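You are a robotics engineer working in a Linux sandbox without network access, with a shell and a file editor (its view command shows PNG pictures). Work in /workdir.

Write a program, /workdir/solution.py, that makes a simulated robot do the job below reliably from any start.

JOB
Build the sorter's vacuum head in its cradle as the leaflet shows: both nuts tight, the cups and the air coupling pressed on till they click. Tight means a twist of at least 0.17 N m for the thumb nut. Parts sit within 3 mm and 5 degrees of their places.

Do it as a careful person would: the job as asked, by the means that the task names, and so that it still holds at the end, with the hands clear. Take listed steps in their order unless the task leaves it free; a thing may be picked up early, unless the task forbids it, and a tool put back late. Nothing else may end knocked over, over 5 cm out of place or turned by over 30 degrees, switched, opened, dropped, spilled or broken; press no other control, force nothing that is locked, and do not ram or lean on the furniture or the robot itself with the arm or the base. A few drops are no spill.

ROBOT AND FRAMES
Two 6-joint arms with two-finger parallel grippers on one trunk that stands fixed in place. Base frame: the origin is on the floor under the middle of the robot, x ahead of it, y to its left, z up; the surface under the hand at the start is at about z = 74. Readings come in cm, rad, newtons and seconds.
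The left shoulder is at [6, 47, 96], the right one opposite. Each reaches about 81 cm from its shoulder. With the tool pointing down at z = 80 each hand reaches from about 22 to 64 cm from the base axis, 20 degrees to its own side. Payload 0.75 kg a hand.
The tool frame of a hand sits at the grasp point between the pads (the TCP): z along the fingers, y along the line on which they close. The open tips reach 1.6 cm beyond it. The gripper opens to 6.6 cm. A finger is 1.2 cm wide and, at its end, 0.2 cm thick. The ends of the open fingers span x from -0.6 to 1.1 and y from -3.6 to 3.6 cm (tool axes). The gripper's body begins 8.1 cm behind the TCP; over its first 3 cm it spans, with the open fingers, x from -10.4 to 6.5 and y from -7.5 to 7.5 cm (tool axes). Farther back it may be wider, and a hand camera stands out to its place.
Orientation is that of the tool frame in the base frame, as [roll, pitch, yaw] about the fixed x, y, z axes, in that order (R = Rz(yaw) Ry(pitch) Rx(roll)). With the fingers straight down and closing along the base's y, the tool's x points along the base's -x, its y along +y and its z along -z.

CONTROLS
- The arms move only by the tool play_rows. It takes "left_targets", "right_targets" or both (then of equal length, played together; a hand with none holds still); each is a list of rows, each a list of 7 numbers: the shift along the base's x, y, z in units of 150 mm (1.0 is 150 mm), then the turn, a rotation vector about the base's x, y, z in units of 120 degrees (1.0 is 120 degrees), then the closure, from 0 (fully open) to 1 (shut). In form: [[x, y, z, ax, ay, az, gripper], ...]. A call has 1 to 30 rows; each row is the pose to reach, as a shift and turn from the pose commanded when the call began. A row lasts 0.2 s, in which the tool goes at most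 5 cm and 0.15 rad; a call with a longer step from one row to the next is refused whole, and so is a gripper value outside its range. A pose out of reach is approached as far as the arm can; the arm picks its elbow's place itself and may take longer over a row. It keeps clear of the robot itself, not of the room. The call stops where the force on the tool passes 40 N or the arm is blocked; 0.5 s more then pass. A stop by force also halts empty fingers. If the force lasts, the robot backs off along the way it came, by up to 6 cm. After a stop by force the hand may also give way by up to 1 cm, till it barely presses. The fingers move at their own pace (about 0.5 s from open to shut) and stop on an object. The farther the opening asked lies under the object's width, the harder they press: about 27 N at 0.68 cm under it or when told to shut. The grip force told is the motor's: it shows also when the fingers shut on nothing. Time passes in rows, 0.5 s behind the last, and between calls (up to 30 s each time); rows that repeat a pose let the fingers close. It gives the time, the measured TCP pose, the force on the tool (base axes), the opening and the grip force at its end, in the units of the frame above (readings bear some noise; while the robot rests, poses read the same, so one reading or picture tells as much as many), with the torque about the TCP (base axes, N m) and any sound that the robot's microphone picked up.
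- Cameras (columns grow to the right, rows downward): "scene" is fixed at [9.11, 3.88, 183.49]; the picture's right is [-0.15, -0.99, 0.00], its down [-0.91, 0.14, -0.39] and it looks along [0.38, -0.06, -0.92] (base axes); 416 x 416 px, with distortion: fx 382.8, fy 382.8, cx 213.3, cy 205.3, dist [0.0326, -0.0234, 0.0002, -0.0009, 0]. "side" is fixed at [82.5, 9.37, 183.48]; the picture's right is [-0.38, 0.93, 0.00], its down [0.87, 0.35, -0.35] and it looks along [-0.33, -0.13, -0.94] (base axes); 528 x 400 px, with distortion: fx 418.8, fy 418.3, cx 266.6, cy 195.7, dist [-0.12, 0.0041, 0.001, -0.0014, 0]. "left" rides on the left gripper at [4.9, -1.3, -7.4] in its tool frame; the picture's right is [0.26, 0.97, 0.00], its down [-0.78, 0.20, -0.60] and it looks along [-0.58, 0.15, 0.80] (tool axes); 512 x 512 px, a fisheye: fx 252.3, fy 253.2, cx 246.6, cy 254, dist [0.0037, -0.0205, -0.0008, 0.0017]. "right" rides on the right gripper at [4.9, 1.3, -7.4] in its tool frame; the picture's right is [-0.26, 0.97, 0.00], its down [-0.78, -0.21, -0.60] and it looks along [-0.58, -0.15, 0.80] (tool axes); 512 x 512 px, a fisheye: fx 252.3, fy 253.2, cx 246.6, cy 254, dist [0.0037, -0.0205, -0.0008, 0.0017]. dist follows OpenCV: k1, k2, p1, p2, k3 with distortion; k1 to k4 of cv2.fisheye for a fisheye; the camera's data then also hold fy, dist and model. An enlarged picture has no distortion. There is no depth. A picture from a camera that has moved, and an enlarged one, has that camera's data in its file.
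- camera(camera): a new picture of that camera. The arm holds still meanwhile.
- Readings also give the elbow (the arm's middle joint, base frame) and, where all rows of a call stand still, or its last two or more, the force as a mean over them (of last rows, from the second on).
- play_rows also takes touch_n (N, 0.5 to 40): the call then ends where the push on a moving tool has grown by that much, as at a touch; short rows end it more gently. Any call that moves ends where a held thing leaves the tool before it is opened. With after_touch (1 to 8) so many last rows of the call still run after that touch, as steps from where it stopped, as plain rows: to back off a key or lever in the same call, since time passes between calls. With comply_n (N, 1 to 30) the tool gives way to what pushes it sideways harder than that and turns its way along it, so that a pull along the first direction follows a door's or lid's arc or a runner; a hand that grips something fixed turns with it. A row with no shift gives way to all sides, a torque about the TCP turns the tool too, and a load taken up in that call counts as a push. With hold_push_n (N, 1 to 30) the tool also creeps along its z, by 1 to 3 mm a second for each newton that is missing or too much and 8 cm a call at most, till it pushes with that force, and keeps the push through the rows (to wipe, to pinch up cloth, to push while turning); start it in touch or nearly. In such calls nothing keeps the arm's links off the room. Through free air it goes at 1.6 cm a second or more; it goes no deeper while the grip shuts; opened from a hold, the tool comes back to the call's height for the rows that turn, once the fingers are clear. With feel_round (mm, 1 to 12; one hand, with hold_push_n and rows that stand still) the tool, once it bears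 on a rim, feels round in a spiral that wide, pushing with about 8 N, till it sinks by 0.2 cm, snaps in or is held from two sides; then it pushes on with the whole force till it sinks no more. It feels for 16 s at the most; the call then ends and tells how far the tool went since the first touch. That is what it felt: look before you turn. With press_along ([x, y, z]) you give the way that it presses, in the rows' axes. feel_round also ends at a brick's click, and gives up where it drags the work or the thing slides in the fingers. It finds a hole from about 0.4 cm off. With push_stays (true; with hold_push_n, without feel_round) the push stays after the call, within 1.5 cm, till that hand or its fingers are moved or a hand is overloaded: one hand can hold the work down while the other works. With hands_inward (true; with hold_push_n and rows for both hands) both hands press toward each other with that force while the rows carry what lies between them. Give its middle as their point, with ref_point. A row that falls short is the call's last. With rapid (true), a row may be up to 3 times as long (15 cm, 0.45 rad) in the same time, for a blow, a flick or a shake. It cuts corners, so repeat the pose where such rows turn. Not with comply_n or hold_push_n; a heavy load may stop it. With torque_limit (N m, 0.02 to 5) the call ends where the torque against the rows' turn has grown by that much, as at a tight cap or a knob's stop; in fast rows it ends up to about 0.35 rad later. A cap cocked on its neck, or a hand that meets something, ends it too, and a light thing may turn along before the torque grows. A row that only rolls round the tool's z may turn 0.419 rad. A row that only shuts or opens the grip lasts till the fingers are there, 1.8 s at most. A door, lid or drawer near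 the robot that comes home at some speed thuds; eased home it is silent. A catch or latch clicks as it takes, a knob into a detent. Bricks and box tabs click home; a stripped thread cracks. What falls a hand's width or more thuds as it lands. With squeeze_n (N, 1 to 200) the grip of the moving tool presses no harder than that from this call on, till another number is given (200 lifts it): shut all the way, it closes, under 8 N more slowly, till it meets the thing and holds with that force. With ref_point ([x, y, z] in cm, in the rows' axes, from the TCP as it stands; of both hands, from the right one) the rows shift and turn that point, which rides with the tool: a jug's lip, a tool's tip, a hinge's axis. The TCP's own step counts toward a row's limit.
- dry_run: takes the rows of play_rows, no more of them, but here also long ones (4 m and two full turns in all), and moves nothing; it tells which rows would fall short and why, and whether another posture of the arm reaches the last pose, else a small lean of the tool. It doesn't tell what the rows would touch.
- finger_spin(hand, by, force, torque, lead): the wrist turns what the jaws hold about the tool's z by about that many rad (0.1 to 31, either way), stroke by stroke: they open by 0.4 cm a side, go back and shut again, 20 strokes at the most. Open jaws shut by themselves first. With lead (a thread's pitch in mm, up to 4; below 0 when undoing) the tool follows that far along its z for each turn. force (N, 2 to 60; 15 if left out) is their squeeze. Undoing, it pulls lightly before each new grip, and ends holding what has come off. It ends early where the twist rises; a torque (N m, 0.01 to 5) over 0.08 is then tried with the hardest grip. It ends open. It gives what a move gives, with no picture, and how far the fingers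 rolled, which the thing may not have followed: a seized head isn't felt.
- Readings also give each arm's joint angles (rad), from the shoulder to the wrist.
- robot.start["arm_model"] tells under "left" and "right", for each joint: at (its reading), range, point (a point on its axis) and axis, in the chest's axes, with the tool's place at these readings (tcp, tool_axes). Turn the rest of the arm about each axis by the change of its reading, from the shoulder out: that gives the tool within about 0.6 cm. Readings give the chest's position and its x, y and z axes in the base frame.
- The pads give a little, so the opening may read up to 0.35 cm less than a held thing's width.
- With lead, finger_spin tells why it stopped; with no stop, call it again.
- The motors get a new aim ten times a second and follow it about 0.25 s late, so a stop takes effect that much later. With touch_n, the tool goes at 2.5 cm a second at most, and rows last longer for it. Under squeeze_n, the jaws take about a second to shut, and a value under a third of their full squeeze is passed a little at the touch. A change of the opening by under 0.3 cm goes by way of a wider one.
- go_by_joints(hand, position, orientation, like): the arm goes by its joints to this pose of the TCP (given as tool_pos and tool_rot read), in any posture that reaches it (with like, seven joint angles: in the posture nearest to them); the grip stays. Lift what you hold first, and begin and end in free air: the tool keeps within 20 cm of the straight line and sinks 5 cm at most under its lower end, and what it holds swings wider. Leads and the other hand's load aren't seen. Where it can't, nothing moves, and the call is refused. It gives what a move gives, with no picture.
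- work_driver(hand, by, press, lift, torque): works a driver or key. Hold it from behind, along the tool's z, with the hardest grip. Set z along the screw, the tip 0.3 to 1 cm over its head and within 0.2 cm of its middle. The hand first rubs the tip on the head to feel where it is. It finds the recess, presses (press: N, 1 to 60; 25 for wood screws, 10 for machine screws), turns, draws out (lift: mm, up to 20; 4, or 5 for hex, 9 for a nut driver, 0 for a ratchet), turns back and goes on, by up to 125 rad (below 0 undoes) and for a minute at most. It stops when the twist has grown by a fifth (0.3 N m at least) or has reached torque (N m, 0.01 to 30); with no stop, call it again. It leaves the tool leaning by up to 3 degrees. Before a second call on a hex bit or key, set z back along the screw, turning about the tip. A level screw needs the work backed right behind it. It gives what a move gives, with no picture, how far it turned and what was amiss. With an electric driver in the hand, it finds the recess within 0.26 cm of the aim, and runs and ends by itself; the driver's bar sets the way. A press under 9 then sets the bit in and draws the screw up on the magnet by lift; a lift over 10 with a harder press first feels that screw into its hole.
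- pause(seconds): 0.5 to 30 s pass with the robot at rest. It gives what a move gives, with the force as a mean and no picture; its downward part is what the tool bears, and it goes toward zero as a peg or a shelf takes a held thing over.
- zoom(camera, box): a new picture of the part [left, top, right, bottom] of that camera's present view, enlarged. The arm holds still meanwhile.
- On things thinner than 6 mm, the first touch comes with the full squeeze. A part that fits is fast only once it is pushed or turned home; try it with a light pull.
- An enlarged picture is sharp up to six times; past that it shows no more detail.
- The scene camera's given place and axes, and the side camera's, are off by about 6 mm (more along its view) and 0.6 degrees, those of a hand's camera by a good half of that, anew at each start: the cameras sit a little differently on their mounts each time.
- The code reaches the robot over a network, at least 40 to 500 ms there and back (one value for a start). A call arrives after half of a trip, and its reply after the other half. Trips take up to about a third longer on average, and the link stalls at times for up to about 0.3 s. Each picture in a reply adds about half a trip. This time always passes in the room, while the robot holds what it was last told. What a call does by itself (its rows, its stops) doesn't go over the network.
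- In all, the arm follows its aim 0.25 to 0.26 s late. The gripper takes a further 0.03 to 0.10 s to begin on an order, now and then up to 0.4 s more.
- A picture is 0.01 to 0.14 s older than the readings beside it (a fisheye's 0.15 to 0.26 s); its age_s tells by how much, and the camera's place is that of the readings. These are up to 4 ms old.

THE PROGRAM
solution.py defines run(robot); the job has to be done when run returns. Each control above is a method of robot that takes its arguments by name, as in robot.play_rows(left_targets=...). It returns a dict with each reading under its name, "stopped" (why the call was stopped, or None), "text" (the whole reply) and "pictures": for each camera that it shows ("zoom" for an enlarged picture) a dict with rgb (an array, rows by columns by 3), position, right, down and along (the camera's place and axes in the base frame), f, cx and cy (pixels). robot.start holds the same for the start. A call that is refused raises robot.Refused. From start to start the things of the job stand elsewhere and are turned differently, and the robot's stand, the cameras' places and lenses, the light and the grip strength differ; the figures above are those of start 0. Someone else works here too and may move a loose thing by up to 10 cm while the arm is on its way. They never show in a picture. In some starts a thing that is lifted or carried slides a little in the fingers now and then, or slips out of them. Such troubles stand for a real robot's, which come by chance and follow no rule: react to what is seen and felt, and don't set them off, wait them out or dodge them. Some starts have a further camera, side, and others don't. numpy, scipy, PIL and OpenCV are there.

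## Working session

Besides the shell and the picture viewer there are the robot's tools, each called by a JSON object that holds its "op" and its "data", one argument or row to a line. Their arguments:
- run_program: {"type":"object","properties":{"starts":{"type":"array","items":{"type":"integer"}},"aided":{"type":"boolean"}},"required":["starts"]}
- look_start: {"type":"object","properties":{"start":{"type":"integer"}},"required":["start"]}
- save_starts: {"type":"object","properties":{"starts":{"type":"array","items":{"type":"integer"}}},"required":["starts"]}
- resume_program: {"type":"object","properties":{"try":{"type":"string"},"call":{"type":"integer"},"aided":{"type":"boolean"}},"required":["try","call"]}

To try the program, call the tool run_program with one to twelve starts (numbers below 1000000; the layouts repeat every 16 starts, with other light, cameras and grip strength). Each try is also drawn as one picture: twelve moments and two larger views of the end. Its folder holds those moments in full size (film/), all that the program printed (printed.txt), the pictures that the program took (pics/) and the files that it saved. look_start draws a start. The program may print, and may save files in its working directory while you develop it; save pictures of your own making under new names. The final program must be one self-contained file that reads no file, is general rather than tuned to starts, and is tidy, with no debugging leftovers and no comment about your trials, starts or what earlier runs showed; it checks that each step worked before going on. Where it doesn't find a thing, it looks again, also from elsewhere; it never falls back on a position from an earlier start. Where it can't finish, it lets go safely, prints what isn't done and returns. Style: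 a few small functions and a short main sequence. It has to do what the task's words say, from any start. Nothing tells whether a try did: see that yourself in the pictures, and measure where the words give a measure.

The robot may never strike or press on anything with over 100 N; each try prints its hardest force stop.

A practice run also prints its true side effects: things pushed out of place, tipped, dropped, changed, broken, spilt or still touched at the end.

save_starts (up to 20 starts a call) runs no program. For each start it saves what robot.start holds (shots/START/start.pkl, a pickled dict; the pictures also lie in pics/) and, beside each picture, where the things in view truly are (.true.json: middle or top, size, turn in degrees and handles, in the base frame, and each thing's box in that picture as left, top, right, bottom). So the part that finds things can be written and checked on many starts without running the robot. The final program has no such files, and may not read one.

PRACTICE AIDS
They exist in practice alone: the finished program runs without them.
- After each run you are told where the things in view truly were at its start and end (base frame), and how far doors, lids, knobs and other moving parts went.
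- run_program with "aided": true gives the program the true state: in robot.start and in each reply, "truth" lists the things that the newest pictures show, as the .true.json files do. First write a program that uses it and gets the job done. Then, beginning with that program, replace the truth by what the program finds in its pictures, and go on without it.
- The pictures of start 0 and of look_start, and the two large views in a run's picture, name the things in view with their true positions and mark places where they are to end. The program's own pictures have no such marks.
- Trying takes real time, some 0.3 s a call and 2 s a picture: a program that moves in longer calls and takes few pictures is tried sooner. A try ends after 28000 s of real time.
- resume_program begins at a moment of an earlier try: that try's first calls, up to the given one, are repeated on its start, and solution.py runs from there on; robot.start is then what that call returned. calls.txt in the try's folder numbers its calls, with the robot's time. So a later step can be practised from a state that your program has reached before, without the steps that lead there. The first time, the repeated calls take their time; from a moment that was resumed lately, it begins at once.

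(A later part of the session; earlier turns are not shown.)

```bash
cd /workdir && cat kin.py arm.py
```

```text
import collections
import itertools

import cv2
import numpy as np
from numpy.linalg import inv, norm
from scipy import ndimage
from scipy.optimize import least_squares
from scipy.spatial import ConvexHull
from scipy.spatial.transform import Rotation


# ---------------------------------------------------------------- frames and kinematics (cm, rad)

UP = np.array([0., 0., 1.])
SIDE = {'left': 1, 'right': -1}
UPPER, OFFSET, FORE, HAND = 30.0, 5.955, 30.0, 19.975


def unit(v):
    return v / np.maximum(norm(v, axis=-1, keepdims=True), 1e-9)


def turn(v):
    return Rotation.from_rotvec(v).as_matrix()


def rotvec(R):
    return Rotation.from_matrix(R).as_rotvec()


def ry(a):
    c, s = np.cos(a), np.sin(a)
    return np.array([[c, 0, s], [0, 1, 0], [-s, 0, c]])


def rz(a):
    c, s = np.cos(a), np.sin(a)
    return np.array([[c, -s, 0], [s, c, 0], [0, 0, 1]])


def frame(p=(0, 0, 0), R=np.eye(3)):
    T = np.eye(4)
    T[:3, :3], T[:3, 3] = R, p
    return T


def carry(T, P):
    return np.asarray(P, float) @ T[:3, :3].T + T[:3, 3]


def raised(T, height):
    return frame(height * UP) @ T


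def nudged(T, x):
    """T shifted and turned by x, given in its own axes."""
    return T @ frame(x[:3], turn(x[3:]))


def gap(A, B):
    """The nudge that takes frame A to frame B."""
    D = inv(A) @ B
    return np.r_[D[:3, 3], rotvec(D[:3, :3])]


def lean(heading, tilt, roll=0):
    """Tool axes pointing down and leaning towards a heading (degrees); roll 0 has the camera underneath."""
    return rz(np.radians(heading)) @ ry(np.pi - np.radians(tilt)) @ rz(np.radians(roll))


def shoulder(hand):
    return np.array([6.0, 47.0 * SIDE[hand], 96.0])


def heading(hand, point):
    x, y = (point - shoulder(hand))[:2]
    return np.degrees(np.arctan2(y, x))


def fk(hand, q):
    upper = rz(q[0]) @ ry(q[1])
    fore = upper @ ry(q[2])
    axes = fore @ rz(q[3]) @ ry(q[4]) @ rz(q[5])
    return frame(shoulder(hand) + upper @ [OFFSET, 0, UPPER] + FORE * fore[:, 2] + HAND * axes[:, 2], axes)


def ik(hand, T):
    wrist = T[:3, 3] - T[:3, 2] * HAND - shoulder(hand)
    upper, kink = np.hypot(UPPER, OFFSET), np.arctan2(OFFSET, UPPER)
    bend = np.arccos(np.clip((wrist @ wrist - upper ** 2 - FORE ** 2) / (2 * upper * FORE), -1, 1))
    pitch = np.arctan2(norm(wrist[:2]), wrist[2]) - np.arctan2(FORE * np.sin(bend), upper + FORE * np.cos(bend))
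    swing = np.arctan2(wrist[1], wrist[0])
    M = (rz(swing) @ ry(pitch + bend)).T @ T[:3, :3]
    return np.array([swing, pitch - kink, bend + kink,
                     np.arctan2(M[1, 2], M[0, 2]), np.arccos(np.clip(M[2, 2], -1, 1)), np.arctan2(M[2, 1], -M[2, 0])])


def tool(hand, reading):
    return frame(reading[hand + '_tool_pos'], Rotation.from_euler('xyz', reading[hand + '_tool_rot']).as_matrix())


# ---------------------------------------------------------------- the arms

SAG, FRICTION = np.array([[0, 22, 9, 0, 1, 0], [2, 17, 7, 3, 4, 2]]) / 1000
WRIST_STIFFNESS = 10.4


class Trouble(Exception):
    """A step did not work."""


def reachable(hand, pose, offsets=0.0, spare=0.0):
    """Whether the joints keep clear of their limits and of the wrist's dead point."""
    q = ik(hand, pose) - offsets
    return q[1] < 1.2 - spare and q[2] > 0.42 and abs(q[3]) < 2.0 and 0.25 < q[4] < 2.1 and abs(q[5]) < 2.9


def spaced(poses, stride, swing):
    """Thin a dense path out to rows that start and end gently."""
    steps = [max(norm(g[:3]) / stride, norm(g[3:]) / swing) for g in map(gap, poses, poses[1:])]
    way = np.r_[0, np.cumsum(steps)]
    count = int(way[-1]) + 2
    pace = np.minimum(np.minimum(np.arange(count) + 1, count - np.arange(count)) / 2, 1)
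    return [poses[i] for i in np.minimum(np.searchsorted(way, way[-1] * np.cumsum(pace) / pace.sum() - 1e-9), len(steps))]


def line(start, goal, count=100):
    x = gap(start, goal)
    return [nudged(start, t * x) for t in np.linspace(0, 1, count + 1)]


def subdivided(commands):
    """The commands after the first, with more put in wherever a step is longer than a row may be."""
    for here, there in zip(commands, commands[1:]):
        step = gap(here, there)
        swing = 0.41 if norm(step[:5]) < 1e-4 else 0.14
        yield from line(here, there, int(max(norm(step[:3]) / 4.5, norm(step[3:]) / swing)) + 1)[1:]


class Arm:
    """An arm and its camera. Poses are true ones: the readings corrected by the joints' offsets.

    cargo: the part in the fingers; held: its frame in the tool's."""

    def __init__(self, robot, hand):
        self.robot, self.hand, self.reading = robot, hand, robot.start
        self.offsets, self.load, self.closure = np.zeros(6), np.zeros(6), 0.0
        self.cargo = self.held = None
        self.camera, self.sounds = Camera(robot, hand), ''
        self.mount = self.told_mount = inv(tool(hand, robot.start)) @ self.camera.lens.pose
        self.relax()

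    @property
    def angles(self):
        return ik(self.hand, tool(self.hand, self.reading)) + self.offsets

    @property
    def pose(self):
        return fk(self.hand, self.angles)

    @property
    def width(self):
        return self.reading[self.hand + '_width']

    @property
    def force(self):
        return np.array(self.reading[self.hand + '_wrist_force'])

    @property
    def twist(self):
        """The torque of the last joint, from how far it lags behind its command."""
        return WRIST_STIFFNESS * (ik(self.hand, self.command) + self.offsets - self.angles)[5]

    def reaches(self, pose, spare=0.0):
        return reachable(self.hand, pose, self.offsets, spare)

    def order(self, pose):
        """The command that brings the soft joints to rest at a pose, allowing for weight and friction."""
        q = ik(self.hand, pose)
        moving = ((q - self.turning) * self.ways > 0) | (np.abs(q - self.turning) > 0.004)
        self.ways[moving], self.turning[moving] = np.sign(q - self.turning)[moving], q[moving]
        reach = norm((pose[:3, 3] - shoulder(self.hand))[:2]) / 60
        lag = (SAG - FRICTION * self.ways) * [1, reach, 1, 1, 1, 1] + self.load
        self.goal = pose
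        return fk(self.hand, q - self.offsets - lag)

    def relax(self):
        """Command the pose that the arm is in: it stops pressing, and later rows start from a known command."""
        self.ways, self.turning = np.zeros(6), self.angles
        self.command = command = self.order(self.pose)
        try:
            self.reading = self.robot.go_by_joints(
                hand=self.hand, position=command[:3, 3].tolist(), like=self.reading[self.hand + '_joint angles'],
                orientation=Rotation.from_matrix(command[:3, :3]).as_euler('xyz').tolist())
        except self.robot.Refused:
            note('relax refused')  #D
            self.command = tool(self.hand, self.reading)

    def play(self, poses, **options):
        """Pass through poses, one a row; gives the reason if it was stopped."""
        path = list(subdivided([self.command, *map(self.order, poses)]))
        for commands in (path[first:first + 25] for first in range(0, len(path), 25)):
            here, self.command = self.command, commands[-1]
            rows = [[*(c - here)[:3, 3] / 15, *rotvec(c[:3, :3] @ here[:3, :3].T) / np.radians(120), self.closure] for c in commands]
            try:
                self.reading = reply = self.robot.play_rows(**{self.hand + '_targets': np.array(rows).tolist()}, **options)
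            except self.robot.Refused as refusal:
                self.relax()
                raise Trouble(f'a move of the {self.hand} arm was refused: {refusal}')
            self.sounds += str(reply.get('heard', ''))
            self.last = reply  #D
            stopped = reply['stopped'] or 'out of reach' in reply['text'] and 'out of reach'
            if stopped or 'hold_push_n' in options:
                self.relax()
                break
        return stopped

    def follow(self, path, stride):
        stopped = self.play(spaced(path, stride, 0.1))
        if stopped:
            raise Trouble(f'the {self.hand} arm did not get there: {stopped}')

    def slide(self, goal, stride=2.0):
        """Move along a straight line."""
        self.follow(line(self.goal, goal), stride)

    def swing(self, *postures):
        """Move by the joints."""
        starts = (ik(self.hand, self.goal), *postures)
        self.follow([fk(self.hand, q) for a, b in zip(starts, postures) for q in np.linspace(a, b, 200)], 2.6)

    def lower(self, goal):
        """Come down to a pose, taking out the joints' lag on the way."""
        self.slide(raised(goal, min(1.2, (self.goal - goal)[2, 3] / 2)))
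        self.weigh()
        self.slide(goal, stride=1.0)

    def roll(self, angle, step=0.4, **options):
        """Turn the last joint alone."""
        count = int(abs(angle) / step) + 1
        return self.play([self.goal @ frame(R=rz(a)) for a in np.linspace(0, angle, count + 1)], **options)

    def travel(self, goal, things, margin=2.5):
        """Go to a pose, no higher and no further drawn in than the things in the way ask for."""
        points = np.array([*hand_points(self.width), *(carry(self.held, self.cargo.points) if self.cargo else ())])
        start, end = ik(self.hand, self.goal), ik(self.hand, goal)

        def room(q):
            P = carry(fk(self.hand, q), points)
            return min(clearance(P, things), P[:, 2].min() - TABLE)

        def drawn(q, up, back):
            return np.r_[ik(self.hand, frame(rz(q[0]) @ [-back, 0, up]) @ fk(self.hand, q))[:3], q[3:]]

        margin, ways = min(margin, room(start) - 0.3, room(end) - 0.3), []
        for detour in ((0, 0), (3, 0.5), (3, 5), (6, 1.5), (6, 10), (10, 4), (10, 15), (20, 12)):
            stops = [start, drawn(start, *detour), drawn(end, *detour), end]
            least = min(room(q) for a, b, n in zip(stops, stops[1:], (5, 18, 5)) for q in np.linspace(a, b, n))
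            ways.append((min(least, margin) - 0.01 * sum(detour), stops))
            if least > margin:
                break
        self.swing(*max(ways, key=lambda way: way[0])[1][1:])

    def park(self, things):
        home = fk(self.hand, [0.3 * SIDE[self.hand], -0.7, 2.15, 0, 1.6, 0])
        if norm(gap(self.goal, home)) > 2:
            self.travel(home, things, margin=6)

    def weigh(self, share=1.0):
        """In free air, take what the joints are off by as due to the load."""
        self.load = np.clip(self.load + share * (self.angles - ik(self.hand, self.goal)), -0.08, 0.08)

    def grip(self, width, **options):
        self.closure = float(np.clip(1 - width / 6.6, 0, 1))
        return self.play([self.goal], **options)

    def look(self, points=None, margin=25):
        """A picture from the hand, enlarged round the given points."""
        self.camera.lens.pose = self.pose @ self.mount
        view = self.camera.look(points, margin)
        view.angles = ik(self.hand, view.pose @ inv(self.told_mount))
        view.pose = fk(self.hand, view.angles + self.offsets) @ self.mount
        view.screens = [(whole_fingers(self.width), view.pose @ inv(self.mount))]
        return view


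def find_mount(arm):
    """Where the camera really sits on the hand, from the outline of the fingers."""
    view = arm.look(carry(arm.pose, [(0.3, y, 1) for y in (-3.6, 3.6)]))
    view.screens = []
    arm.mount = inv(locate([view], fingers(arm.width), arm.pose, [0.4] * 3 + [0.005] * 3, reach=0.9).pose) @ view.pose


def edge_score(view, rows, pose):
    uv, normal = in_picture(view, pose, rows)
    drop = view.colours((uv - 5 * normal)[None])[0] - view.colours((uv + 5 * normal)[None])[0]
    return np.sum(np.clip(np.sum(drop * rows[:, 9:12], axis=1), -30, 60) * view.shows(uv))


def sight_cradle(arm, cradle):
    """Measure the cradle from the hand, which may still be turned some degrees from where it is read."""
    view = arm.look()
    rows = visible_edges(view, CRADLE, cradle, 0.8)
    guesses = [view.pose @ frame(R=turn(t)) @ inv(view.pose) @ cradle for t in itertools.product(np.arange(-0.15, 0.16, 0.03), repeat=3)]
    guesses.sort(key=lambda guess: -edge_score(view, rows, guess))
    fixes = [locate([view], CRADLE, guess, [3] * 3 + [0.1] * 3, reach=1.8, step=0.4) for guess in guesses[:5]]
    pose, share, information = max(fixes, key=lambda fix: fix.share)
    weight = np.linalg.cholesky(inv(inv(information) + np.diag(np.repeat([0.05, 0.002], 3) ** 2))).T
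    return (arm, view.angles, inv(view.pose) @ pose, weight), share


def fit_offsets(arms, sightings, cradle):
    """Set the joints' offsets that explain all sightings of the cradle, and give its place."""
    spread = np.r_[np.tile([0.03, 0.02, 0.03, 0.06, 0.03, 0.06], 2), 2, 2, 0.03]

    def errors_and_place(x):
        for arm, offsets in zip(arms, x[:12].reshape(2, 6)):
            arm.offsets = offsets.copy()
        place = nudged(cradle, np.r_[x[12:14], 0, 0, 0, x[14]])
        errors = [weight @ gap(seen, inv(fk(arm.hand, q + arm.offsets) @ arm.mount) @ place) for arm, q, seen, weight in sightings]
        return np.concatenate([*errors, x / spread]), place

    best = least_squares(lambda x: errors_and_place(x)[0], np.zeros(15), x_scale=spread, loss='soft_l1', f_scale=2)
    return errors_and_place(best.x)[1]


def aimed(arm, target, distance, turned, tilt, roll):
    """The tool pose that points at a target from a distance."""
    side = SIDE[arm.hand]
    R = lean(heading(arm.hand, target) + turned * side, tilt, roll * side)
    return frame(target - distance * R[:, 2], R)


def calibrate(arms, cradle):
    """Find what each arm's readings are off by, looking at the cradle from several postures."""
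    sightings = []
    for arm in arms:
        for posture in ((20, 0, 40, 0), (13, 35, 38, 0), (13, -35, 38, 0), (13, 20, 32, 160)):
            arm.travel(aimed(arm, carry(cradle, (0, 1, 0)), *posture), [], margin=12)
            sighting, share = sight_cradle(arm, cradle)
            note('sight', arm.hand, '%.2f' % share)  #D
            if share > 0.75:
                sightings.append(sighting)
        arm.park([])
        if sum(sighting[0] is arm for sighting in sightings) < 2:
            raise Trouble(f'the {arm.hand} hand does not see the cradle well')
    return fit_offsets(arms, sightings, cradle)
```

```bash
cd /workdir && cat things.py plan.py see.py
```

```text
# ---------------------------------------------------------------- the things, each in its own frame
# z runs up from a thing's underside; long things lie along x, with the air lug towards y.

TABLE, WALL = 74.0, 63.5
HOLES, STUDS, PORT = (-6.9, -2.3, 2.3, 6.9), (-11.8, 11.8), 4.4
PLATE, BLOCK_TOP, KEEPER_TOP = 1.16, 2.6, 3.1

CRADLE = [box((-16, -3.96, 0), (16, 6.5, PLATE), DARK, 0.15),
          box((-1.83, 3.04, PLATE), (1.83, 5.07, PLATE + 0.01), YELLOW),
          *[box((x - half, y - across, PLATE), (x + half, y + across, PLATE + 1.42)) for x, y, half, across in (
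              (0, -2.25, 1.9, 0.35), (-13.97, 0, 0.33, 2.6), (13.97, 0, 0.33, 2.6),
              *((x, y, 1.8, 0.35) for x in (-11.5, 11.5) for y in (-2.25, 2.25)))]]
BLOCK = [box((-13.5, -1.8, 0), (13.5, 1.8, BLOCK_TOP), ANY, above=0.1, creases=True),
         box((-1.56, 1.8, 0), (1.56, 5.8, 1.2), ANY, above=0.1, creases=True),
         Lathe([(1.09, 1.2), (1.09, 2.55), (1.04, BLOCK_TOP)], ANY, (0, PORT, 0)),
         *[Disc((x, 0, BLOCK_TOP), 0.625, DARK) for x in HOLES],
         *[Lathe([(0.3, BLOCK_TOP), (0.3, 4.7), (0.2, 4.8)], ANY, (x, 0, 0)) for x in STUDS]]
KEEPER = [Hull([(x * (13.5 - cut), y * (1.5 - cut), z) for x in (-1, 1) for y in (-1, 1)
                for cut, z in ((0, 0), (0, 0.35), (0.15, 0.5))], RED),
          *[Disc((x, 0, 0.5), 0.46, -RED) for x in HOLES], *[Disc((x, 0, 0.5), 0.36, -RED) for x in STUDS]]
RACK = [box((-12, -1.47, 0), (12, 1.47, 2.0), DARK)]
STAND = [box((-8.6, -2.2, -1.6), (8.6, 2.2, -1.0))]
LEAFLET = [Hull([(x, y, z) for x in (-21, 21) for y, z in ((0, 0), (13.2, 26.5), (19.3, 0))])]
COUPLING = [Lathe([(0.32, 0), (0.4, 0.08), (0.4, 1.25)], ANY), Lathe([(0.9, 1.25), (0.9, 3.88), (0.8, 3.98)], BLUE),
            Lathe([(0.656, 3.98), (0.656, 4.3)], ANY)]
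STEM = [Lathe([(0.55, 0), (0.6, 0.05), (0.6, 1.75), (0.38, 1.75), (0.38, 5.68), (0.28, 5.8)], BRASS)]
NUT = [Lathe([(0.68, 0), (0.68, 0.9), (1.27, 0.9), (1.27, 2.15), (1.22, 2.2)], DARK),
       Disc((0, 0, 0), 0.33, DARK), Disc((0, 0, 2.2), 0.33, DARK)]
CUP = [Lathe([(0.905, 0), (0.905, 1.2), (1.26, 1.59), (0.85, 2.07), (1.46, 2.6)], GREEN)]


def fingers(width):
    """The visible ends of the fingers, in the tool frame."""
    corners = [(x, y, 1.61) for x in (-0.15, 0.84) for y in (0, 0.17)]
    corners += [(1.33, 0.34, -1.75), (-1.37, 0.34, -1.75), (1.51, 1.67, -1.75), (-1.37, 1.67, -1.75)]
    return [Hull(np.add(corners, [0, width / 2, 0]) * [1, side, 1], DARK, above=-1) for side in (1, -1)]


def whole_fingers(width):
    """All of the fingers that can hide something from the hand's camera."""
    blade = [(x, y, 1.75) for x in (-0.25, 0.94) for y in (-0.08, 0.25)]
    blade += [(1.9, 0.4, -4.2), (-2.9, 0.5, -5.5), (2.1, 2.7, -4.2), (-2.9, 3.2, -5.5)]
    root = [(x, y, z) for y in (0.3, 3.2)
            for x, z in ((1.7, -3.2), (2.9, -4.0), (3.2, -5.2), (2.6, -9), (-2.9, -9), (-2.9, -5))]
    return [Hull(np.add(part, [0, width / 2, 0]) * [1, side, 1]) for side in (1, -1) for part in (blade, root)]


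def hand_points(width):
    """Points all over the hand, in the tool frame: the fingers, the body, the cameras on it and the wrist."""
    def sheet(a, b, c, d, count):
        u, v = (t.reshape(-1, 1) for t in np.meshgrid(np.linspace(0, 1, count[0]), np.linspace(0, 1, count[1])))
        return (1 - v) * ((1 - u) * a + u * b) + v * ((1 - u) * c + u * d)

    finger = np.vstack([sheet((-0.15, 0, 1.61), (0.84, 0, 1.61), (-2.9, 0.5, -5.5), (2.1, 0.5, -5.5), (5, 15)),
                        sheet((-0.15, 0.17, 1.61), (0.84, 0.17, 1.61), (-2.9, 3.2, -5.5), (2.1, 3.2, -5.5), (5, 15)),
                        sheet((2.9, 0.3, -4), (2.9, 3.2, -4), (3.2, 0.3, -5.3), (3.2, 3.2, -5.3), (4, 2))]) + [0, width / 2, 0]
    return np.vstack([finger, finger * [1, -1, 1],
                      sheet((-3, -7.5, -8.1), (-3, 7.5, -8.1), (3, -7.5, -8.1), (3, 7.5, -8.1), (12, 5)),
                      sheet((4, -2.6, -6.8), (4, 2.6, -6.8), (6.6, -2.6, -8.3), (6.6, 2.6, -8.3), (5, 4)),
                      sheet((-10.4, -2.1, -9.4), (-10.4, 2.1, -9.4), (-6.2, -2.1, -11.3), (-6.2, 2.1, -11.3), (4, 4)),
                      sheet((-4, -4, -22), (-4, 4, -22), (4, -4, -22), (4, 4, -22), (2, 2))])


PINCH = np.array([0.33, 0, 1.05])

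# coats: which paints cover which solids; floor: the height it is found at; slant: of its axis when it lies on its side.
Kind = collections.namedtuple('Kind', 'solids coats width pinch floor slant', defaults=(0, 0, 0, None))
KINDS = {'cradle': Kind(CRADLE, {'black': CRADLE[:1], 'yellow': CRADLE[1:2]}),
         'rack': Kind(RACK, {'black': RACK}),
         'stand': Kind(STAND, {'black': STAND}),
         'leaflet': Kind(LEAFLET, {'silver black': LEAFLET}),
         'block': Kind(BLOCK, {'silver': BLOCK[:3]}, 3.6, 1.9),
         'keeper': Kind(KEEPER, {'red': KEEPER[:1]}, 3.0, 0.3, floor=1.6),
         'coupling': Kind(COUPLING, {'blue': COUPLING[1:2], 'blue silver black': COUPLING}, 1.8, 2.8, slant=0),
         'stem': Kind(STEM, {'yellow': STEM}, 0.76, 3.8, floor=0.4, slant=-3),
         'nut': Kind(NUT, {'black silver': NUT}, 2.5, 1.65, slant=0),
         'cup': Kind(CUP, {'green': CUP}, 2.9, 1.8, slant=12)}


def corners(solids):
    return np.vstack([piece for solid in solids for piece in solid.pieces])


def attitudes(name):
    """The ways in which a thing can rest, as poses about the point under its middle."""
    kind = KINDS[name]
    if kind.slant is None:
        return [frame(kind.floor * UP, rz(a)) for a in np.radians(np.arange(0, 360, 3))]
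    points, poses = corners(kind.solids), [frame(kind.floor * UP)]
    lying = [rz(a) @ ry(np.radians(90 - kind.slant)) for a in np.radians(np.arange(0, 360, 15))]
    for R in lying + [ry(np.pi)] * (name in ('nut', 'cup')):
        poses.append(frame([*-(R @ points.mean(axis=0))[:2], -(points @ R[2]).min()], R))
    return poses


class Thing:
    """fixed: it stays where it is from now on; anyhow: the fingers may close on it from any side."""

    def __init__(self, name, pose):
        self.name, self.pose, self.fixed, self.anyhow = name, pose, False, False
        self.solids, self.coats, self.width, self.pinch = KINDS[name][:4]
        self.round = KINDS[name].slant is not None
        self.limits = corners(self.solids).min(axis=0), corners(self.solids).max(axis=0)
        self.points = np.array(list(itertools.product(*(np.linspace(a, b, int(b - a) // 2 + 2) for a, b in zip(*self.limits)))))

    @property
    def at(self):
        return self.pose[:3, 3]

    @property
    def middle(self):
        return carry(self.pose, corners(self.solids).mean(axis=0))

    @property
    def span(self):
        """How wide it may be between the fingers."""
        return np.hypot(self.width, self.limits[1][2]) if self.anyhow else self.width


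def without(things, *those):
    return [thing for thing in things if thing not in those]


def clearance(points, things):
    """The smallest distance from the points to any of the things, or to the walls at the table's ends."""
    least = min(20.0, WALL - np.abs(points[:, 1]).max())
    for thing in things:
        P = carry(inv(thing.pose), points)
        P = P[norm(P - np.clip(P, *thing.limits), axis=1) < least]
        least = min([least, *(solid.distance(P).min() for solid in thing.solids)]) if len(P) else least
    return least


def gripped(at, R):
    """The tool pose with the middle of the pads at a point."""
    return frame(at, R) @ frame(-PINCH)


# ---------------------------------------------------------------- choosing grasps and routes

HOVER = 5.0
Hold = collections.namedtuple('Hold', 'cost stance tool')
Leg = collections.namedtuple('Leg', 'cost arm grasp source target')


def grasps(part):
    """Tool poses in a part's frame."""
    if part.round:
        return [gripped(part.pinch * UP, lean(0, tilt)) for tilt in range(-180, 180, 5)]
    at, tilt = {'block': ((-2.2, 0, 1.6), 40), 'keeper': ((-7.5, 0, 0.3), 33)}[part.name]
    return [gripped(at, lean(0, tilt, 180)),
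            *(gripped(part.pinch * UP, lean(0, tilt, roll)) for tilt in (-15, 0, 15) for roll in (0, 180))]


def stances(part, pose):
    """The frames of a resting part that a grasp may refer to; the fingers close along their y."""
    if part.anyhow:
        pose = frame(Thing(part.name, pose).middle - part.pinch * UP)
    if not part.round:
        turns = [0, np.pi] if part.name == 'keeper' else [0]
    elif abs(pose[2, 2]) > 0.7:
        turns = np.radians(np.arange(0, 360, 10)) + np.arctan2(pose[0, 1], pose[0, 0])
    else:
        turns = np.array([0, np.pi]) + np.arctan2(pose[2, 1], pose[2, 0])
    return [pose @ frame(R=rz(a)) for a in turns]


def strain(arm, pose):
    """How awkward a tool pose is for an arm."""
    tilt = np.arccos(np.clip(-pose[2, 2], -1, 1))
    if tilt > 1.0 or not (arm.reaches(pose, 0.01) and arm.reaches(raised(pose, HOVER))):
        return np.inf
    q = np.abs(ik(arm.hand, pose) - arm.offsets)
    margins = [q[1] - 1.14, 0.85 - q[2], 0.45 - q[4], q[5] - 2.6]
    return 0.5 * tilt + 0.15 * q[3] + 0.08 * q[5] + np.maximum(margins, 0) @ [10, 2, 2, 2]


def holds(arms, part, pose, things, play, choice=None):
    """The best hold for each arm and grasp that suits a part at a pose."""
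    points, frames, found = hand_points(min(part.span + play, 6.6)), stances(part, pose), {}
    for arm, (index, grasp) in itertools.product(arms, enumerate(choice or grasps(part))):
        best = np.inf
        for cost, stance in sorted(((strain(arm, stance @ grasp), stance) for stance in frames), key=lambda option: option[0]):
            if cost >= best:
                break
            P = carry(stance @ grasp, points)
            room = min(clearance(P, things), (P[:, 2] - TABLE + 1.5 * (points[:, 2] > -1) - 0.3).min(), 1.2)
            if room > 0 and cost + 1.2 - room < best:
                best = cost + 1.2 - room
                found[arm, index] = Hold(best, stance, stance @ grasp)
    return found


def free_spots(part, things):
    """Points on free stretches of the table, where a part can be put down to be taken anew."""
    size = norm(part.points, axis=1).max()
    for anchor in ((39, 0), (42, -28), (42, 28)):
        spots = [np.array([anchor[0] + x, anchor[1] + y, TABLE]) for x in range(-6, 7, 3) for y in range(-12, 13, 3)]
        yield max(spots, key=lambda p: min(clearance(p[None] + UP, things), size + 3) - 0.15 * norm(p[:2] - anchor))


def rests(part, things):
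    for at, attitude in itertools.product(free_spots(part, things), attitudes(part.name)[::2 if part.round else 10]):
        pose = frame(at) @ attitude
        pose = raised(pose, TABLE - carry(pose, corners(part.solids))[:, 2].min())
        if clearance(carry(pose, part.points), things) > 1.5:
            yield pose


def sway(arm, start, end):
    """How far a load tips while the joints swing from one tool pose to another."""
    halfway = fk(arm.hand, (ik(arm.hand, start) + ik(arm.hand, end)) / 2)
    return norm((halfway - (start + end) / 2)[2, :3])


def easiest(part, sources, targets, after=0.0):
    """The cheapest leg between two sets of holds; the heavy block is to stay level on its way."""
    legs = []
    for key in (key for key in sources if key in targets):
        source, target = sources[key], targets[key]
        tipping = 20 * max(sway(key[0], source.tool, target.tool) - 0.1, 0) if part.name == 'block' else 0
        legs.append(Leg(source.cost + target.cost + tipping + 1.5 + after, *key, source.stance, target.stance))
    return min(legs, key=lambda leg: leg.cost, default=Leg(np.inf, None, None, None, None))


def waypoints(arms, part, targets, things):
    """The holds for each way to rest a part on the table, with the cost of going on from there in one or two legs."""
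    stops = [holds(arms, part, pose, things, 1.4) for pose in rests(part, things)]
    direct = [(stop, easiest(part, stop, targets).cost) for stop in stops]
    onward = sorted(direct, key=lambda option: option[1])[:10]
    return [(stop, min(cost, *(easiest(part, stop, *option).cost for option in onward))) for stop, cost in direct]


def nearer(arms, part, things):
    """The leg that brings a part to the middle of the table as it lies, gripped from any side."""
    part.anyhow, height = True, carry(part.pose, corners(part.solids))[:, 2].min()
    sources = holds(arms, part, part.pose, things, 1.4)
    poses = [frame(at - [*part.middle[:2], height]) @ part.pose for at in free_spots(part, things)]
    return min((easiest(part, sources, holds(arms, part, pose, things, 1.4)) for pose in poses), key=lambda leg: leg.cost)


def route(arms, parts, goal, things):
    """Choose one of the parts and the first leg of its way to a goal; tell also whether that leg ends there."""
    for part in parts:
        part.anyhow = False
    sources = {part: holds(arms, part, part.pose, without(things, part), 1.4) for part in parts}
    targets = holds(arms, parts[0], goal, without(things, *parts), 0.8)
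    options = [(part, easiest(part, sources[part], targets), True) for part in parts]
    if min(leg.cost for _, leg, _ in options) > 4.5:
        stops = waypoints(arms, parts[0], targets, without(things, parts[0]))
        options += [(part, easiest(part, sources[part], *stop), False) for part in parts for stop in stops]
    part, leg, last = min(options, key=lambda option: option[1].cost)
    if leg.cost == np.inf and part.round:
        leg, last = nearer(arms, part, without(things, part)), False
    if leg.cost == np.inf:
        raise Trouble(f'no way to take the {part.name} to its place')
    return part, leg._replace(grasp=grasps(part)[leg.grasp]), last


# ---------------------------------------------------------------- finding things by their paint

# Green over red, blue over green, and brightness: as logarithms, against the table's colour.
PAINTS = {'table': (0, 0, -.1), 'black': (.1, .16, -.9), 'silver': (.1, .16, .1), 'green': (.85, -.2, -.4),
          'blue': (.35, .8, -.4), 'red': (-1.1, -.1, -.5), 'yellow': (-.2, -.7, -.3)}


def table_colour(view):
    grid = np.stack(np.meshgrid(np.arange(28, 60.), np.arange(-50, 50.), TABLE), axis=-1)[:, :, 0]
    uv = view.pixels(grid)
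    colours = view.colours(uv)[view.shows(uv)]
    warmth = colours[:, 0] - colours[:, 2]
    return np.median(colours[warmth >= np.percentile(warmth, 30)], axis=0)


class Chart:
    """A picture laid flat just above the table, round a point, and sorted by paint."""

    def __init__(self, view, near, half, pixel):
        self.eye, self.pixel, self.corner = view.pose[:3, 3], pixel, np.r_[near[:2] - half, TABLE + 1.5]
        steps = np.arange(0, 2 * half, pixel)
        X = self.corner + np.stack(np.meshgrid(steps, steps, 0), axis=-1)[:, :, 0]
        uv = view.pixels(X)
        seen = view.shows(uv, 0)
        for solids, place in view.screens:
            for solid in solids:
                seen[seen] = ~solid.hides(carry(inv(place), X[seen]), carry(inv(place), self.eye))
        r, g, b = np.log((view.colours(uv) + 8) / (view.table + 8)).transpose(2, 0, 1)
        unlike = [(g - r - u) ** 2 + (b - g - v) ** 2 + ((r + g + b) / 3 - w) ** 2 / 16 for u, v, w in PAINTS.values()]
        self.paint = np.argmin(unlike, axis=0) * seen

    def cover(self, solids, pose):
        """The silhouette of solids."""
        shape = np.zeros(self.paint.shape, np.uint8)
        for piece in (piece for solid in solids for piece in solid.pieces):
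            rays = carry(pose, piece) - self.eye
            flat = self.eye - self.corner + rays * (self.corner[2] - self.eye[2]) / np.minimum(rays[:, 2:], -1)
            cv2.fillConvexPoly(shape, cv2.convexHull((16 * flat[:, :2] / self.pixel).astype(np.int32)), 1, shift=4)
        return shape

    def grown(self, shape, by):
        return cv2.dilate(shape, np.ones((2 * round(by / self.pixel) + 1,) * 2))

    def unexplained(self, paints, known):
        """Where these paints show and no known thing accounts for them."""
        taken = np.zeros(self.paint.shape, np.uint8)
        for thing in known:
            for coat, solids in thing.coats.items():
                if set(coat.split()) & set(paints.split()):
                    taken |= self.cover(solids, thing.pose)
        shown = np.isin(self.paint, [list(PAINTS).index(paint) for paint in paints.split()])
        return (shown & (self.grown(taken, 0.4) == 0)).astype(np.float32)


def spot(view, name, known, near, half, pixel):
    """Each way in which a thing may rest near a point, with how well its silhouette fits, best first."""
    kind, near = KINDS[name], np.r_[near[:2], TABLE]
    size = max(norm(corners(solids), axis=1).max() for solids in kind.coats.values())
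    chart, play, fits = Chart(view, near, half + size + 1, pixel), round(half / pixel), []
    masks = [chart.unexplained(paints, known) for paints in kind.coats]
    for attitude in attitudes(name) if masks[0].any() else ():
        pose = frame(near) @ attitude
        shapes = [chart.cover(solids, pose) for solids in kind.coats.values()]
        rims = [chart.grown(shape, 0.5 + size / 15) for shape in shapes]
        x, y, w, h = cv2.boundingRect(np.max(rims, axis=0))
        left, top = max(x - play, 0), max(y - play, 0)
        if all(shape.any() for shape in shapes):
            fit = sum(cv2.matchTemplate(mask[top:y + h + play, left:x + w + play], (2 * shape - np.float32(rim))[y:y + h, x:x + w],
                                        cv2.TM_CCORR) / shape.sum() for mask, shape, rim in zip(masks, shapes, rims))
            _, score, _, (u, v) = cv2.minMaxLoc(fit / len(masks))
            fits.append((score - 0.12 * (attitude[2, 2] < 0.9), frame([(left + u - x) * pixel, (top + v - y) * pixel, 0]) @ pose))
    return sorted(fits, key=lambda fit: -fit[0]) or [(0.0, frame(near))]


def square(near, half):
    return np.array([(near[0] + x, near[1] + y, TABLE) for x in (-half, half) for y in (-half, half)])


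class Camera:
    """shift corrects the place that the camera is said to have."""

    def __init__(self, robot, name):
        self.robot, self.name, self.lens = robot, name, View(robot.start['pictures'][name])
        self.shift, self.table = np.zeros(3), table_colour(self.lens)

    def look(self, points=None, margin=25):
        """A picture, enlarged round the given points."""
        if points is None:
            view = View(self.robot.camera(camera=self.name)['pictures'][self.name])
        else:
            uv = self.lens.pixels(points)
            half = np.clip(np.ptp(uv, axis=0).max() / 2 + margin, 45, 170)
            middle = np.clip((uv.min(axis=0) + uv.max(axis=0)) / 2, half, self.lens.size - half)
            view = View(self.robot.zoom(camera=self.name, box=[int(v) for v in (*middle - half, *middle + half)])['pictures']['zoom'])
        view.pose, view.table = frame(self.shift) @ view.pose, self.table
        return view


def find(name, sights, known):
    """The best fit for a thing in any sight: a picture with the middle and half the side of the square to search."""
    large = KINDS[name].slant is None
    pixel = 0.5 if large else 0.2
    fits = [(*spot(view, name, known, near, half, pixel)[0], view) for view, near, half in sights]
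    _, pose, view = max(fits, key=lambda fit: fit[0])
    score, pose = spot(view, name, known, pose[:3, 3] if large else Thing(name, pose).middle, 2, pixel / 2)[0]
    return Thing(name, pose), score
```

```bash
cd /workdir && cat vis.py dbg.py drop.py few.py
```

```text
# ---------------------------------------------------------------- pictures and outline models

class View:
    """A picture, its lens and its place. Screens are solids, each with its pose, that hide what is behind them."""

    def __init__(self, picture):
        self.lens = picture
        self.rgb = cv2.GaussianBlur(picture['rgb'].astype(np.float32), (0, 0), 0.8)
        axes = np.column_stack([picture['right'], picture['down'], picture['along']])
        self.pose = frame(picture['position'], turn(rotvec(axes)))
        self.focal = np.array([picture['f'], picture.get('fy', picture['f'])])
        self.centre = np.array([picture['cx'], picture['cy']])
        self.size, self.screens = np.array(self.rgb.shape[1::-1]), []

    def move(self, T):
        self.pose, self.screens = T @ self.pose, [(solids, T @ pose) for solids, pose in self.screens]

    def pixels(self, points):
        X, k = (points - self.pose[:3, 3]) @ self.pose[:3, :3], self.lens.get('dist')
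        if self.lens.get('model') == 'fisheye':
            r = np.maximum(np.hypot(X[..., 0], X[..., 1]), 1e-9)
            t = np.arctan2(r, X[..., 2])
            bent = np.minimum(t, 1.2)
            xy = X[..., :2] * (t * np.polyval([*k[::-1], 1], bent ** 2) / r)[..., None]
        else:
            xy = X[..., :2] / np.maximum(X[..., 2:], 1e-3)
            if k is not None:
                x, y = xy[..., 0], xy[..., 1]
                r2 = np.minimum(x * x + y * y, 2.5)
                skew = [2 * k[2] * x * y + k[3] * (r2 + 2 * x * x), k[2] * (r2 + 2 * y * y) + 2 * k[3] * x * y]
                xy = xy * np.polyval([k[4], k[1], k[0], 1], r2)[..., None] + np.stack(skew, -1)
        return xy * self.focal + self.centre

    def shows(self, uv, margin=2):
        inside = np.all((uv > margin) & (uv < self.size - 1 - margin), axis=-1)
        if self.lens.get('model') == 'fisheye':
            inside &= norm(uv - self.centre, axis=-1) < 1.04 * self.focal[0] - margin
        return inside

    def colours(self, uv):
        uv = np.clip(uv, -5, 5000).astype(np.float32)
        return cv2.remap(self.rgb, uv[..., 0], uv[..., 1], cv2.INTER_LINEAR, borderMode=cv2.BORDER_REPLICATE)


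# How a thing's colour stands out from what is behind it; ANY is a change of any kind.
ANY, DARK, RED, GREEN, BLUE, YELLOW, BRASS = np.array([
    [0, 0, 0], [-.5, -.5, -.5], [.8, -.4, -.4], [-.8, .7, -.1], [-.5, -.3, .8], [.4, .4, -.8], [.2, .1, -.9]])


def along_line(a, b, normal, step):
    n = max(2, int(norm(b - a) / step))
    P = a + np.outer((np.arange(n) + .5) / n, b - a)
    return np.hstack([P, np.tile(np.r_[unit(b - a), normal], (n, 1))])


class Hull:
    """A convex body. Its outline is rows of point, tangent and outward direction."""

    def __init__(self, corners, hue=None, rounded=0.0, above=-np.inf, creases=False):
        hull = ConvexHull(np.array(corners, float))
        self.faces, self.hue, self.rounded, self.creases, self.edges = hull.equations, hue, rounded, creases, []
        self.pieces = [hull.points]
        for i, neighbours in enumerate(hull.neighbors):
            for k, j in enumerate(neighbours):
                a, b = hull.points[np.delete(hull.simplices[i], k)]
                normals = self.faces[[i, j], :3]
                if i < j and normals[0] @ normals[1] < 0.999 and max(a[2], b[2]) > above:
                    self.edges.append((a, b, normals))

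    def hides(self, P, eye):
        depth = 0.6 * self.rounded - 0.01 - self.faces[:, 3] - P @ self.faces[:, :3].T
        rate = (eye - P) @ self.faces[:, :3].T + 1e-9
        enter = np.where(rate < 0, depth / rate, 0).max(axis=1)
        leave = np.where(rate > 0, depth / rate, 1).min(axis=1)
        return np.maximum(enter, 0) < np.minimum(leave, 1)

    def distance(self, P):
        return np.max(P @ self.faces[:, :3].T + self.faces[:, 3], axis=1) - self.rounded

    def outline(self, eye, step):
        rows = [np.zeros((0, 9))]
        for a, b, normals in self.edges:
            facing = normals @ (eye - a) > 0
            if facing[0] != facing[1] or (self.creases and facing.all()):
                out = unit(np.cross(b - a, eye - a))
                out *= np.sign(out @ (normals[normals[:, 2].argmin()] if facing.all() else normals.sum(axis=0)))
                rows.append(along_line(a + self.rounded * out, b + self.rounded * out, out, step))
        return np.vstack(rows)


def box(low, high, hue=None, rounded=0.0, **style):
    ends = zip(np.add(low, rounded), np.subtract(high, rounded))
    return Hull(list(itertools.product(*ends)), hue, rounded, **style)


class Disc:
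    """The rim of a hole in a level face."""

    def __init__(self, at, radius, hue):
        self.at, self.radius, self.hue, self.pieces = np.array(at, float), radius, hue, []

    def hides(self, P, eye):
        return np.zeros(len(P), bool)

    def distance(self, P):
        return np.full(len(P), np.inf)

    def outline(self, eye, step):
        n = max(12, int(7 * self.radius / step))
        a = np.arange(n) * 2 * np.pi / n
        out = np.column_stack([np.cos(a), np.sin(a), 0 * a])
        return np.hstack([self.at + self.radius * out, np.cross([0, 0, 1], out), out])


class Lathe:
    """A turned body about z, from its (radius, height) points, bottom to top."""

    def __init__(self, profile, hue=None, at=(0, 0, 0)):
        self.profile, self.hue, self.at = np.array(profile, float), hue, np.array(at, float)
        rings = [[(r * np.cos(a), r * np.sin(a), z) for a in np.arange(16) * np.pi / 8] for r, z in profile]
        self.pieces = [self.at + (lower + upper) for lower, upper in zip(rings, rings[1:])]

    def hides(self, P, eye):
        (r, z), way = self.profile.T, unit(eye - P)
        middle = self.at + [0, 0, z.mean()]
        nearest, size = np.sum((middle - P) * way, axis=1), np.hypot(r.max(), np.ptp(z))
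        near = norm(P + nearest[:, None] * way - middle, axis=1) < size
        t = nearest[near, None] + np.linspace(-size, size, 70)
        X = (P[near] - self.at)[:, None] + t[..., None] * way[near, None]
        radius = np.interp(X[..., 2], z + 1e-6 * np.arange(len(z)), r, left=0, right=0)
        near[near] = np.any((np.hypot(X[..., 0], X[..., 1]) < radius - 0.015) & (t > 0.05), axis=1)
        return near

    def distance(self, P):
        (r, z), (x, y, height) = self.profile.T, (P - self.at).T
        return np.maximum(np.hypot(x, y) - r.max(), np.maximum(height - z[-1], z[0] - height))

    def outline(self, eye, step):
        eye, up, rows = eye - self.at, np.array([0, 0, 1.]), []
        points = np.vstack([[0, self.profile[0, 1]], self.profile, [0, self.profile[-1, 1]]])
        normals = unit(np.diff(points, axis=0)[:, ::-1] * [1, -1])
        for (r0, z0), (r1, z1), (nr, nz) in zip(points, points[1:], normals):
            cosine = (nr * r0 + nz * (z0 - eye[2])) / (nr * np.hypot(eye[0], eye[1]) + 1e-9)
            for sign in (1, -1) if abs(cosine) < 1 else ():
                out = rz(np.arctan2(eye[1], eye[0]) + sign * np.arccos(cosine))[:, 0]
                rows.append(along_line(r0 * out + z0 * up, r1 * out + z1 * up, nr * out + nz * up, step))
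        for (r, z), below, above in zip(self.profile, normals, normals[1:]):
            ring = Disc((0, 0, z), r, None).outline(eye, step)
            sides = [n[0] * ring[:, 6:] + n[1] * up for n in (below, above)]
            facing = [np.sum(side * (eye - ring[:, :3]), axis=1) > 0 for side in sides]
            ring[:, 6:] = unit(sides[0] + sides[1])
            if below[0] * above[1] > below[1] * above[0]:
                rows.append(ring[facing[0] != facing[1]])
        return np.vstack(rows) + np.r_[self.at, np.zeros(6)]


class Placed:
    """A solid at a pose."""

    def __init__(self, solid, pose):
        self.solid, self.hue, self.pose, self.back = solid, solid.hue, pose, inv(pose)

    def hides(self, P, eye):
        return self.solid.hides(carry(self.back, P), carry(self.back, eye))

    def outline(self, eye, step):
        rows = self.solid.outline(carry(self.back, eye), step).reshape(-1, 3, 3) @ self.pose[:3, :3].T
        return rows.reshape(-1, 9) + np.r_[self.pose[:3, 3], np.zeros(6)]


def visible_edges(view, solids, pose, step, things=()):
    """The outline points of the solids that neither they, the fingers nor other things hide."""
    eye = inv(pose) @ view.pose[:, 3]
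    parts = [(solid.outline(eye[:3], step), solid.hue) for solid in solids if solid.hue is not None]
    rows = np.vstack([np.hstack([outline, np.tile(hue, (len(outline), 1))]) for outline, hue in parts])
    rows = rows[view.shows(view.pixels(carry(pose, rows[:, :3])), 3)]
    for others, place in [(solids, pose), *view.screens, *((thing.solids, thing.pose) for thing in things)]:
        there = inv(place) @ pose
        for solid in others:
            rows = rows[~solid.hides(carry(there, rows[:, :3]), (there @ eye)[:3])]
    return rows


def in_picture(view, pose, rows):
    """Where outline points show, and the outward normal there."""
    uv, ahead, outside = (view.pixels(carry(pose, rows[:, :3] + 0.01 * d)) for d in (0, rows[:, 3:6], rows[:, 6:9]))
    normal = unit((ahead - uv)[:, ::-1] * [1, -1])
    return uv, normal * np.sign(np.sum(normal * (outside - uv), axis=1))[:, None]


Match = collections.namedtuple('Match', 'view points normal found contrast width')


def match_edges(view, pose, rows, reach):
    """Look for an edge within reach of each outline point."""
    uv, normal = in_picture(view, pose, rows)
    width = max(1.5, reach * view.focal[0] / np.median(norm(carry(pose, rows[:, :3]) - view.pose[:3, 3], axis=1)))
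    offsets = np.arange(-np.ceil(width) - 2, np.ceil(width) + 2.1, 0.5)
    profile = view.colours(uv[:, None] + normal[:, None] * offsets[:, None])
    drop, offsets = profile[:, :-4] - profile[:, 4:], offsets[2:-2]
    hue = rows[:, None, 9:12]
    contrast = np.minimum(norm(drop, axis=2), np.where(np.any(hue, axis=2), 5 * np.sum(drop * hue, axis=2), np.inf))
    peaks = (contrast[:, 1:-1] >= contrast[:, :-2]) & (contrast[:, 1:-1] > contrast[:, 2:])
    merit = np.sqrt(np.maximum(contrast[:, 1:-1], 0)) * peaks * np.exp(-0.7 * (offsets[1:-1] / width) ** 2)
    best, every = merit.argmax(axis=1) + 1, np.arange(len(rows))
    before, peak, after = (contrast[every, best + d] for d in (-1, 0, 1))
    shift = offsets[best] + 0.25 * np.clip((after - before) / np.maximum(2 * peak - before - after, 1e-6), -1, 1)
    return Match(view, rows[:, :3], normal, uv + normal * shift[:, None], peak * (merit.max(axis=1) > 0), np.full(len(rows), width))


def misfit(matches, pose):
    return np.concatenate([np.sum(m.normal * (m.view.pixels(carry(pose, m.points)) - m.found), axis=1) for m in matches])


Fix = collections.namedtuple('Fix', 'pose share information')


def locate(views, solids, guess, spread, things=(), reach=0.6, step=0.1):
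    """Fit a thing's pose to its edges in the pictures; share is how much of its outline is then in place.

    spread: how far the guess may be off along and about the thing's axes; reach: how far to look for edges at first."""
    pose, prior = guess, np.diag(1 / np.square(spread))
    for reach in np.geomspace(reach, 0.06, 4 + int(3 * reach ** 0.5 + 0.5)):
        outlines = [(view, visible_edges(view, solids, pose, step, things)) for view in views]
        matches = [match_edges(view, pose, rows, reach) for view, rows in outlines if len(rows) > 5]
        if not matches:
            return Fix(guess, 0.0, prior)
        width = np.concatenate([m.width for m in matches])
        trust = np.clip((np.concatenate([m.contrast for m in matches]) - 3) / 12, 0, 1)
        error = misfit(matches, pose)
        J = np.column_stack([(misfit(matches, nudged(pose, d)) - error) * 1e4 for d in np.eye(6) * 1e-4])
        x, off = np.zeros(6), gap(guess, pose)
        for tight in (1.0, 0.6, 0.5):
            outlier = ((error + J @ x) / np.maximum(tight * width, 0.8)) ** 2
            weight = trust / (1 + outlier) / np.maximum(0.3 * width, 0.8) ** 2 * min(1, 60 / len(error))
            information = J.T @ (J * weight[:, None]) + prior
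            x = -np.linalg.solve(information, J.T @ (weight * error) + prior @ off)
        pose = nudged(pose, x)
    return Fix(pose, np.mean((np.abs(error + J @ x) < np.maximum(0.6 * width, 1.0)) * (trust > 0.2)), information)


import pickle, time, os, copy
from PIL import Image
np.set_printoptions(precision=2,suppress=True,linewidth=170)
_built=[None,None]; _n=[0]; _log=open('log.txt','w'); _robot=[None]
def note(*a): print('%4d %4.0f'%(_robot[0].n,_robot[0].clock),*a,file=_log,flush=True)
_print=print
def print(*a,**k):
    if 'file' not in k: note('!!',*a); a=('[%d t=%.0f]'%(_robot[0].n,_robot[0].clock),*a)
    _print(*a,**k)
def snap(views,items,name):
    ims=[]
    for view in views:
        im=view.lens['rgb'].copy()
        for k,(solids,pose) in enumerate(items):
            rows=visible_edges(view,solids,pose,0.1 if view.focal[0]>500 else 0.3,[type('T',(),dict(solids=s,pose=p)) for s,p in items if s is not solids])
            uv=view.pixels(carry(pose,rows[:,:3]))
            for u,v in uv[view.shows(uv)]: im[int(round(v)),int(round(u))]=[(255,0,255),(0,255,255),(255,255,0),(255,128,0)][k%4]
        ims.append(cv2.resize(im,(512,512)))
    _n[0]+=1; f='o%04d_%s'%(_robot[0].n,name); Image.fromarray(np.hstack(ims)).save(f+'.jpg',quality=88)
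    if KEEP: pickle.dump(dict(views=[dict(lens={k:v for k,v in view.lens.items() if k!='rgb'},png=cv2.imencode('.jpg',view.lens['rgb'],[1,96])[1],pose=view.pose,table=view.table,screens=[(2*s[0].pieces[0][:,1].min()+0.16,p) for s,p in view.screens]) for view in views],poses=[p for _,p in items],things=[(t.name,t.pose,t.fixed) for t in _bench[0].things]),open(f+'.pkl','wb'))
def show(x): return '[%s | %s]'%(' '.join('%.2f'%v for v in x[:3]),' '.join('%.1f'%v for v in np.degrees(x[3:])))
def wgap(A,B): return np.r_[B[:3,3]-A[:3,3],rotvec(B[:3,:3]@A[:3,:3].T)]
def say(arm,tag,goal=None,reply=None):
    r=arm.reading; h=arm.hand
    note(tag,h[0],arm.pose[:3,3] if goal is None else show(wgap(goal,arm.pose)),'F',np.round(r[h+'_wrist_force']).astype(int),'w',r[h+'_width'],extra(reply or r))
def say_part(arm,tag,held,goal):
    g=wgap(goal,arm.pose@held); H=rz(-np.radians(heading(arm.hand,goal[:3,3]))); note(tag,arm.hand[0],show(np.r_[H@g[:3],H@g[3:]]),'F',np.round(H@arm.force).astype(int),'w',arm.width,extra(arm.last))
def extra(r):
    return ' / '.join(l for l in r['text'].split('\n') if not l.startswith(('clock','left_','right_','chest','left joints','right joints','stops so far','head pan'))).replace('; the commanded pose is now the measured one','').replace('the right tool went since the first touch','went').replace('the left tool went since the first touch','went').replace('it sank and bears again, or is held from two sides','SANK').replace(' hand)',')')
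class Timed:
    def __init__(s,r): s.r=r; s.t={}; s.start=r.start; s.Refused=r.Refused; s.n=0; s.log=[]; s.clock=0; _robot[0]=s
    def __getattr__(s,k):
        f=getattr(s.r,k)
        def g(**kw):
            t=time.time(); out=f(**kw); a=s.t.setdefault(k,[0,0]); a[0]+=1; a[1]+=time.time()-t; s.n+=1; s.clock=out.get('clock',s.clock)
            if 'heard' in out: note('heard',out['heard'])
            s.log.append((s.n,k,kw,{a:b for a,b in out.items() if a not in('pictures','truth')})); return out
        return g
class Enough(Exception): pass
_bench=[None]; _init=Bench.__init__
def _init2(s,robot): _bench[0]=s; _init(s,robot)
Bench.__init__=_init2
_look=Arm.look
def _look2(s,*a,**k):
    v=_look(s,*a,**k); v.width=s.width; return v
Arm.look=_look2
def state_of(bench):
    def cam(c): return dict(name=c.name,lens={**c.lens.lens,'rgb':c.lens.lens['rgb'].shape},pose=c.lens.pose,shift=c.shift,table=c.table)
    arms=[{**{k:v for k,v in a.__dict__.items() if k not in('robot','camera','last')},'camera':cam(a.camera),'reading':{k:v for k,v in a.reading.items() if k not in('pictures','truth')}} for a in bench.arms]
    return dict(arms=arms,cameras=[cam(c) for c in bench.cameras],things=[(t.name,t.pose,t.fixed) for t in bench.things])
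def checkpoint(bench,name):
    n=_robot[0].n; pickle.dump(state_of(bench),open('state%04d.pkl'%n,'wb')); note('== done',name,'real %.0f'%(time.time()-_t0))
    if name==STOP: raise Enough()
def restore(robot,path):
    S=pickle.load(open(path,'rb')); robot.n=int(path[-8:-4]); b=Bench.__new__(Bench); _bench[0]=b
    def cam(d):
        c=Camera.__new__(Camera); c.__dict__.update(d); c.robot=robot; c.lens=View({**d['lens'],'rgb':np.zeros(d['lens']['rgb'],np.uint8)}); c.lens.pose=d['pose']; return c
    b.cameras=[cam(d) for d in S['cameras']]; b.arms=[]; b.things=[]
    for d in S['arms']:
        a=Arm.__new__(Arm); a.__dict__.update(d); a.robot=robot; a.camera=cam(d['camera']); b.arms.append(a)
    for name,pose,fixed in S['things']: b.things.append(Thing(name,pose)); b.things[-1].fixed=fixed
    return b
def finish(robot): pickle.dump(robot.log,open('calls.pkl','wb')); note('times',{k:(v[0],round(v[1])) for k,v in robot.t.items()},'real %.0f'%(time.time()-_t0),'cpu %.0f'%time.process_time())
_t0=time.time(); KEEP=True; STOP=None
import glob
def _init3(s,robot):
    if robot.start['clock']<1: return _init2(s,robot)
    def far(k):
        R=max((a['reading'] for a in pickle.load(open(k,'rb'))['arms']),key=lambda r:r['clock'])
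        return sum(norm(np.array(R[h+'_tool_pos'])-robot.start[h+'_tool_pos']) for h in SIDE)
    key=min(glob.glob(RESUME),key=far); b=restore(robot,key); s.__dict__.update(b.__dict__); _bench[0]=s; note('resumed',key,far(key))
    s.set_up=lambda troubles: s.things[0]
Bench.__init__=_init3
_fit=Bench.fit
def _fit2(s,name,base,at):
    for t in s.named(name):
        if norm(t.at-carry(base.pose,at))<1: return t
    return _fit(s,name,base,at)
Bench.fit=_fit2
RESUME='/workdir/runs/034_start12/state*.pkl'

# debug: let the block fall on purpose
def start_number(robot):
    return min(range(32),key=lambda s:norm(np.subtract(pickle.load(open('/workdir/shots/%d/start.pkl'%s,'rb'))['pictures']['scene']['position'],robot.start['pictures']['scene']['position'])))
_bring=bring; _dropped=[0]
DROPS={2:(-3,0,0),3:(-7,8,-20),4:(-1.2,1,3),8:(-5,2,-5),10:(-3.8,0,0),14:(-9,10,-40),1:(-2.3,5,-8)}
def bring(arm,pose,things):
    if arm.cargo.name=='block' and not _dropped[0] and pose[0,3]>52:
        _dropped[0]=1; key=start_number(_robot[0])
        x,y,a=DROPS[key]; c=_bench[0].things[0].pose
        _bring(arm,frame([c[0,3]+x,c[1,3]+y,pose[2,3]],rz(np.radians(a))@c[:3,:3]),things); note('DROP',key,x,y,a)
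        arm.grip(5); arm.grip(0); raise Trouble('dropped on purpose')
    _bring(arm,pose,things)
TRIES=4
```

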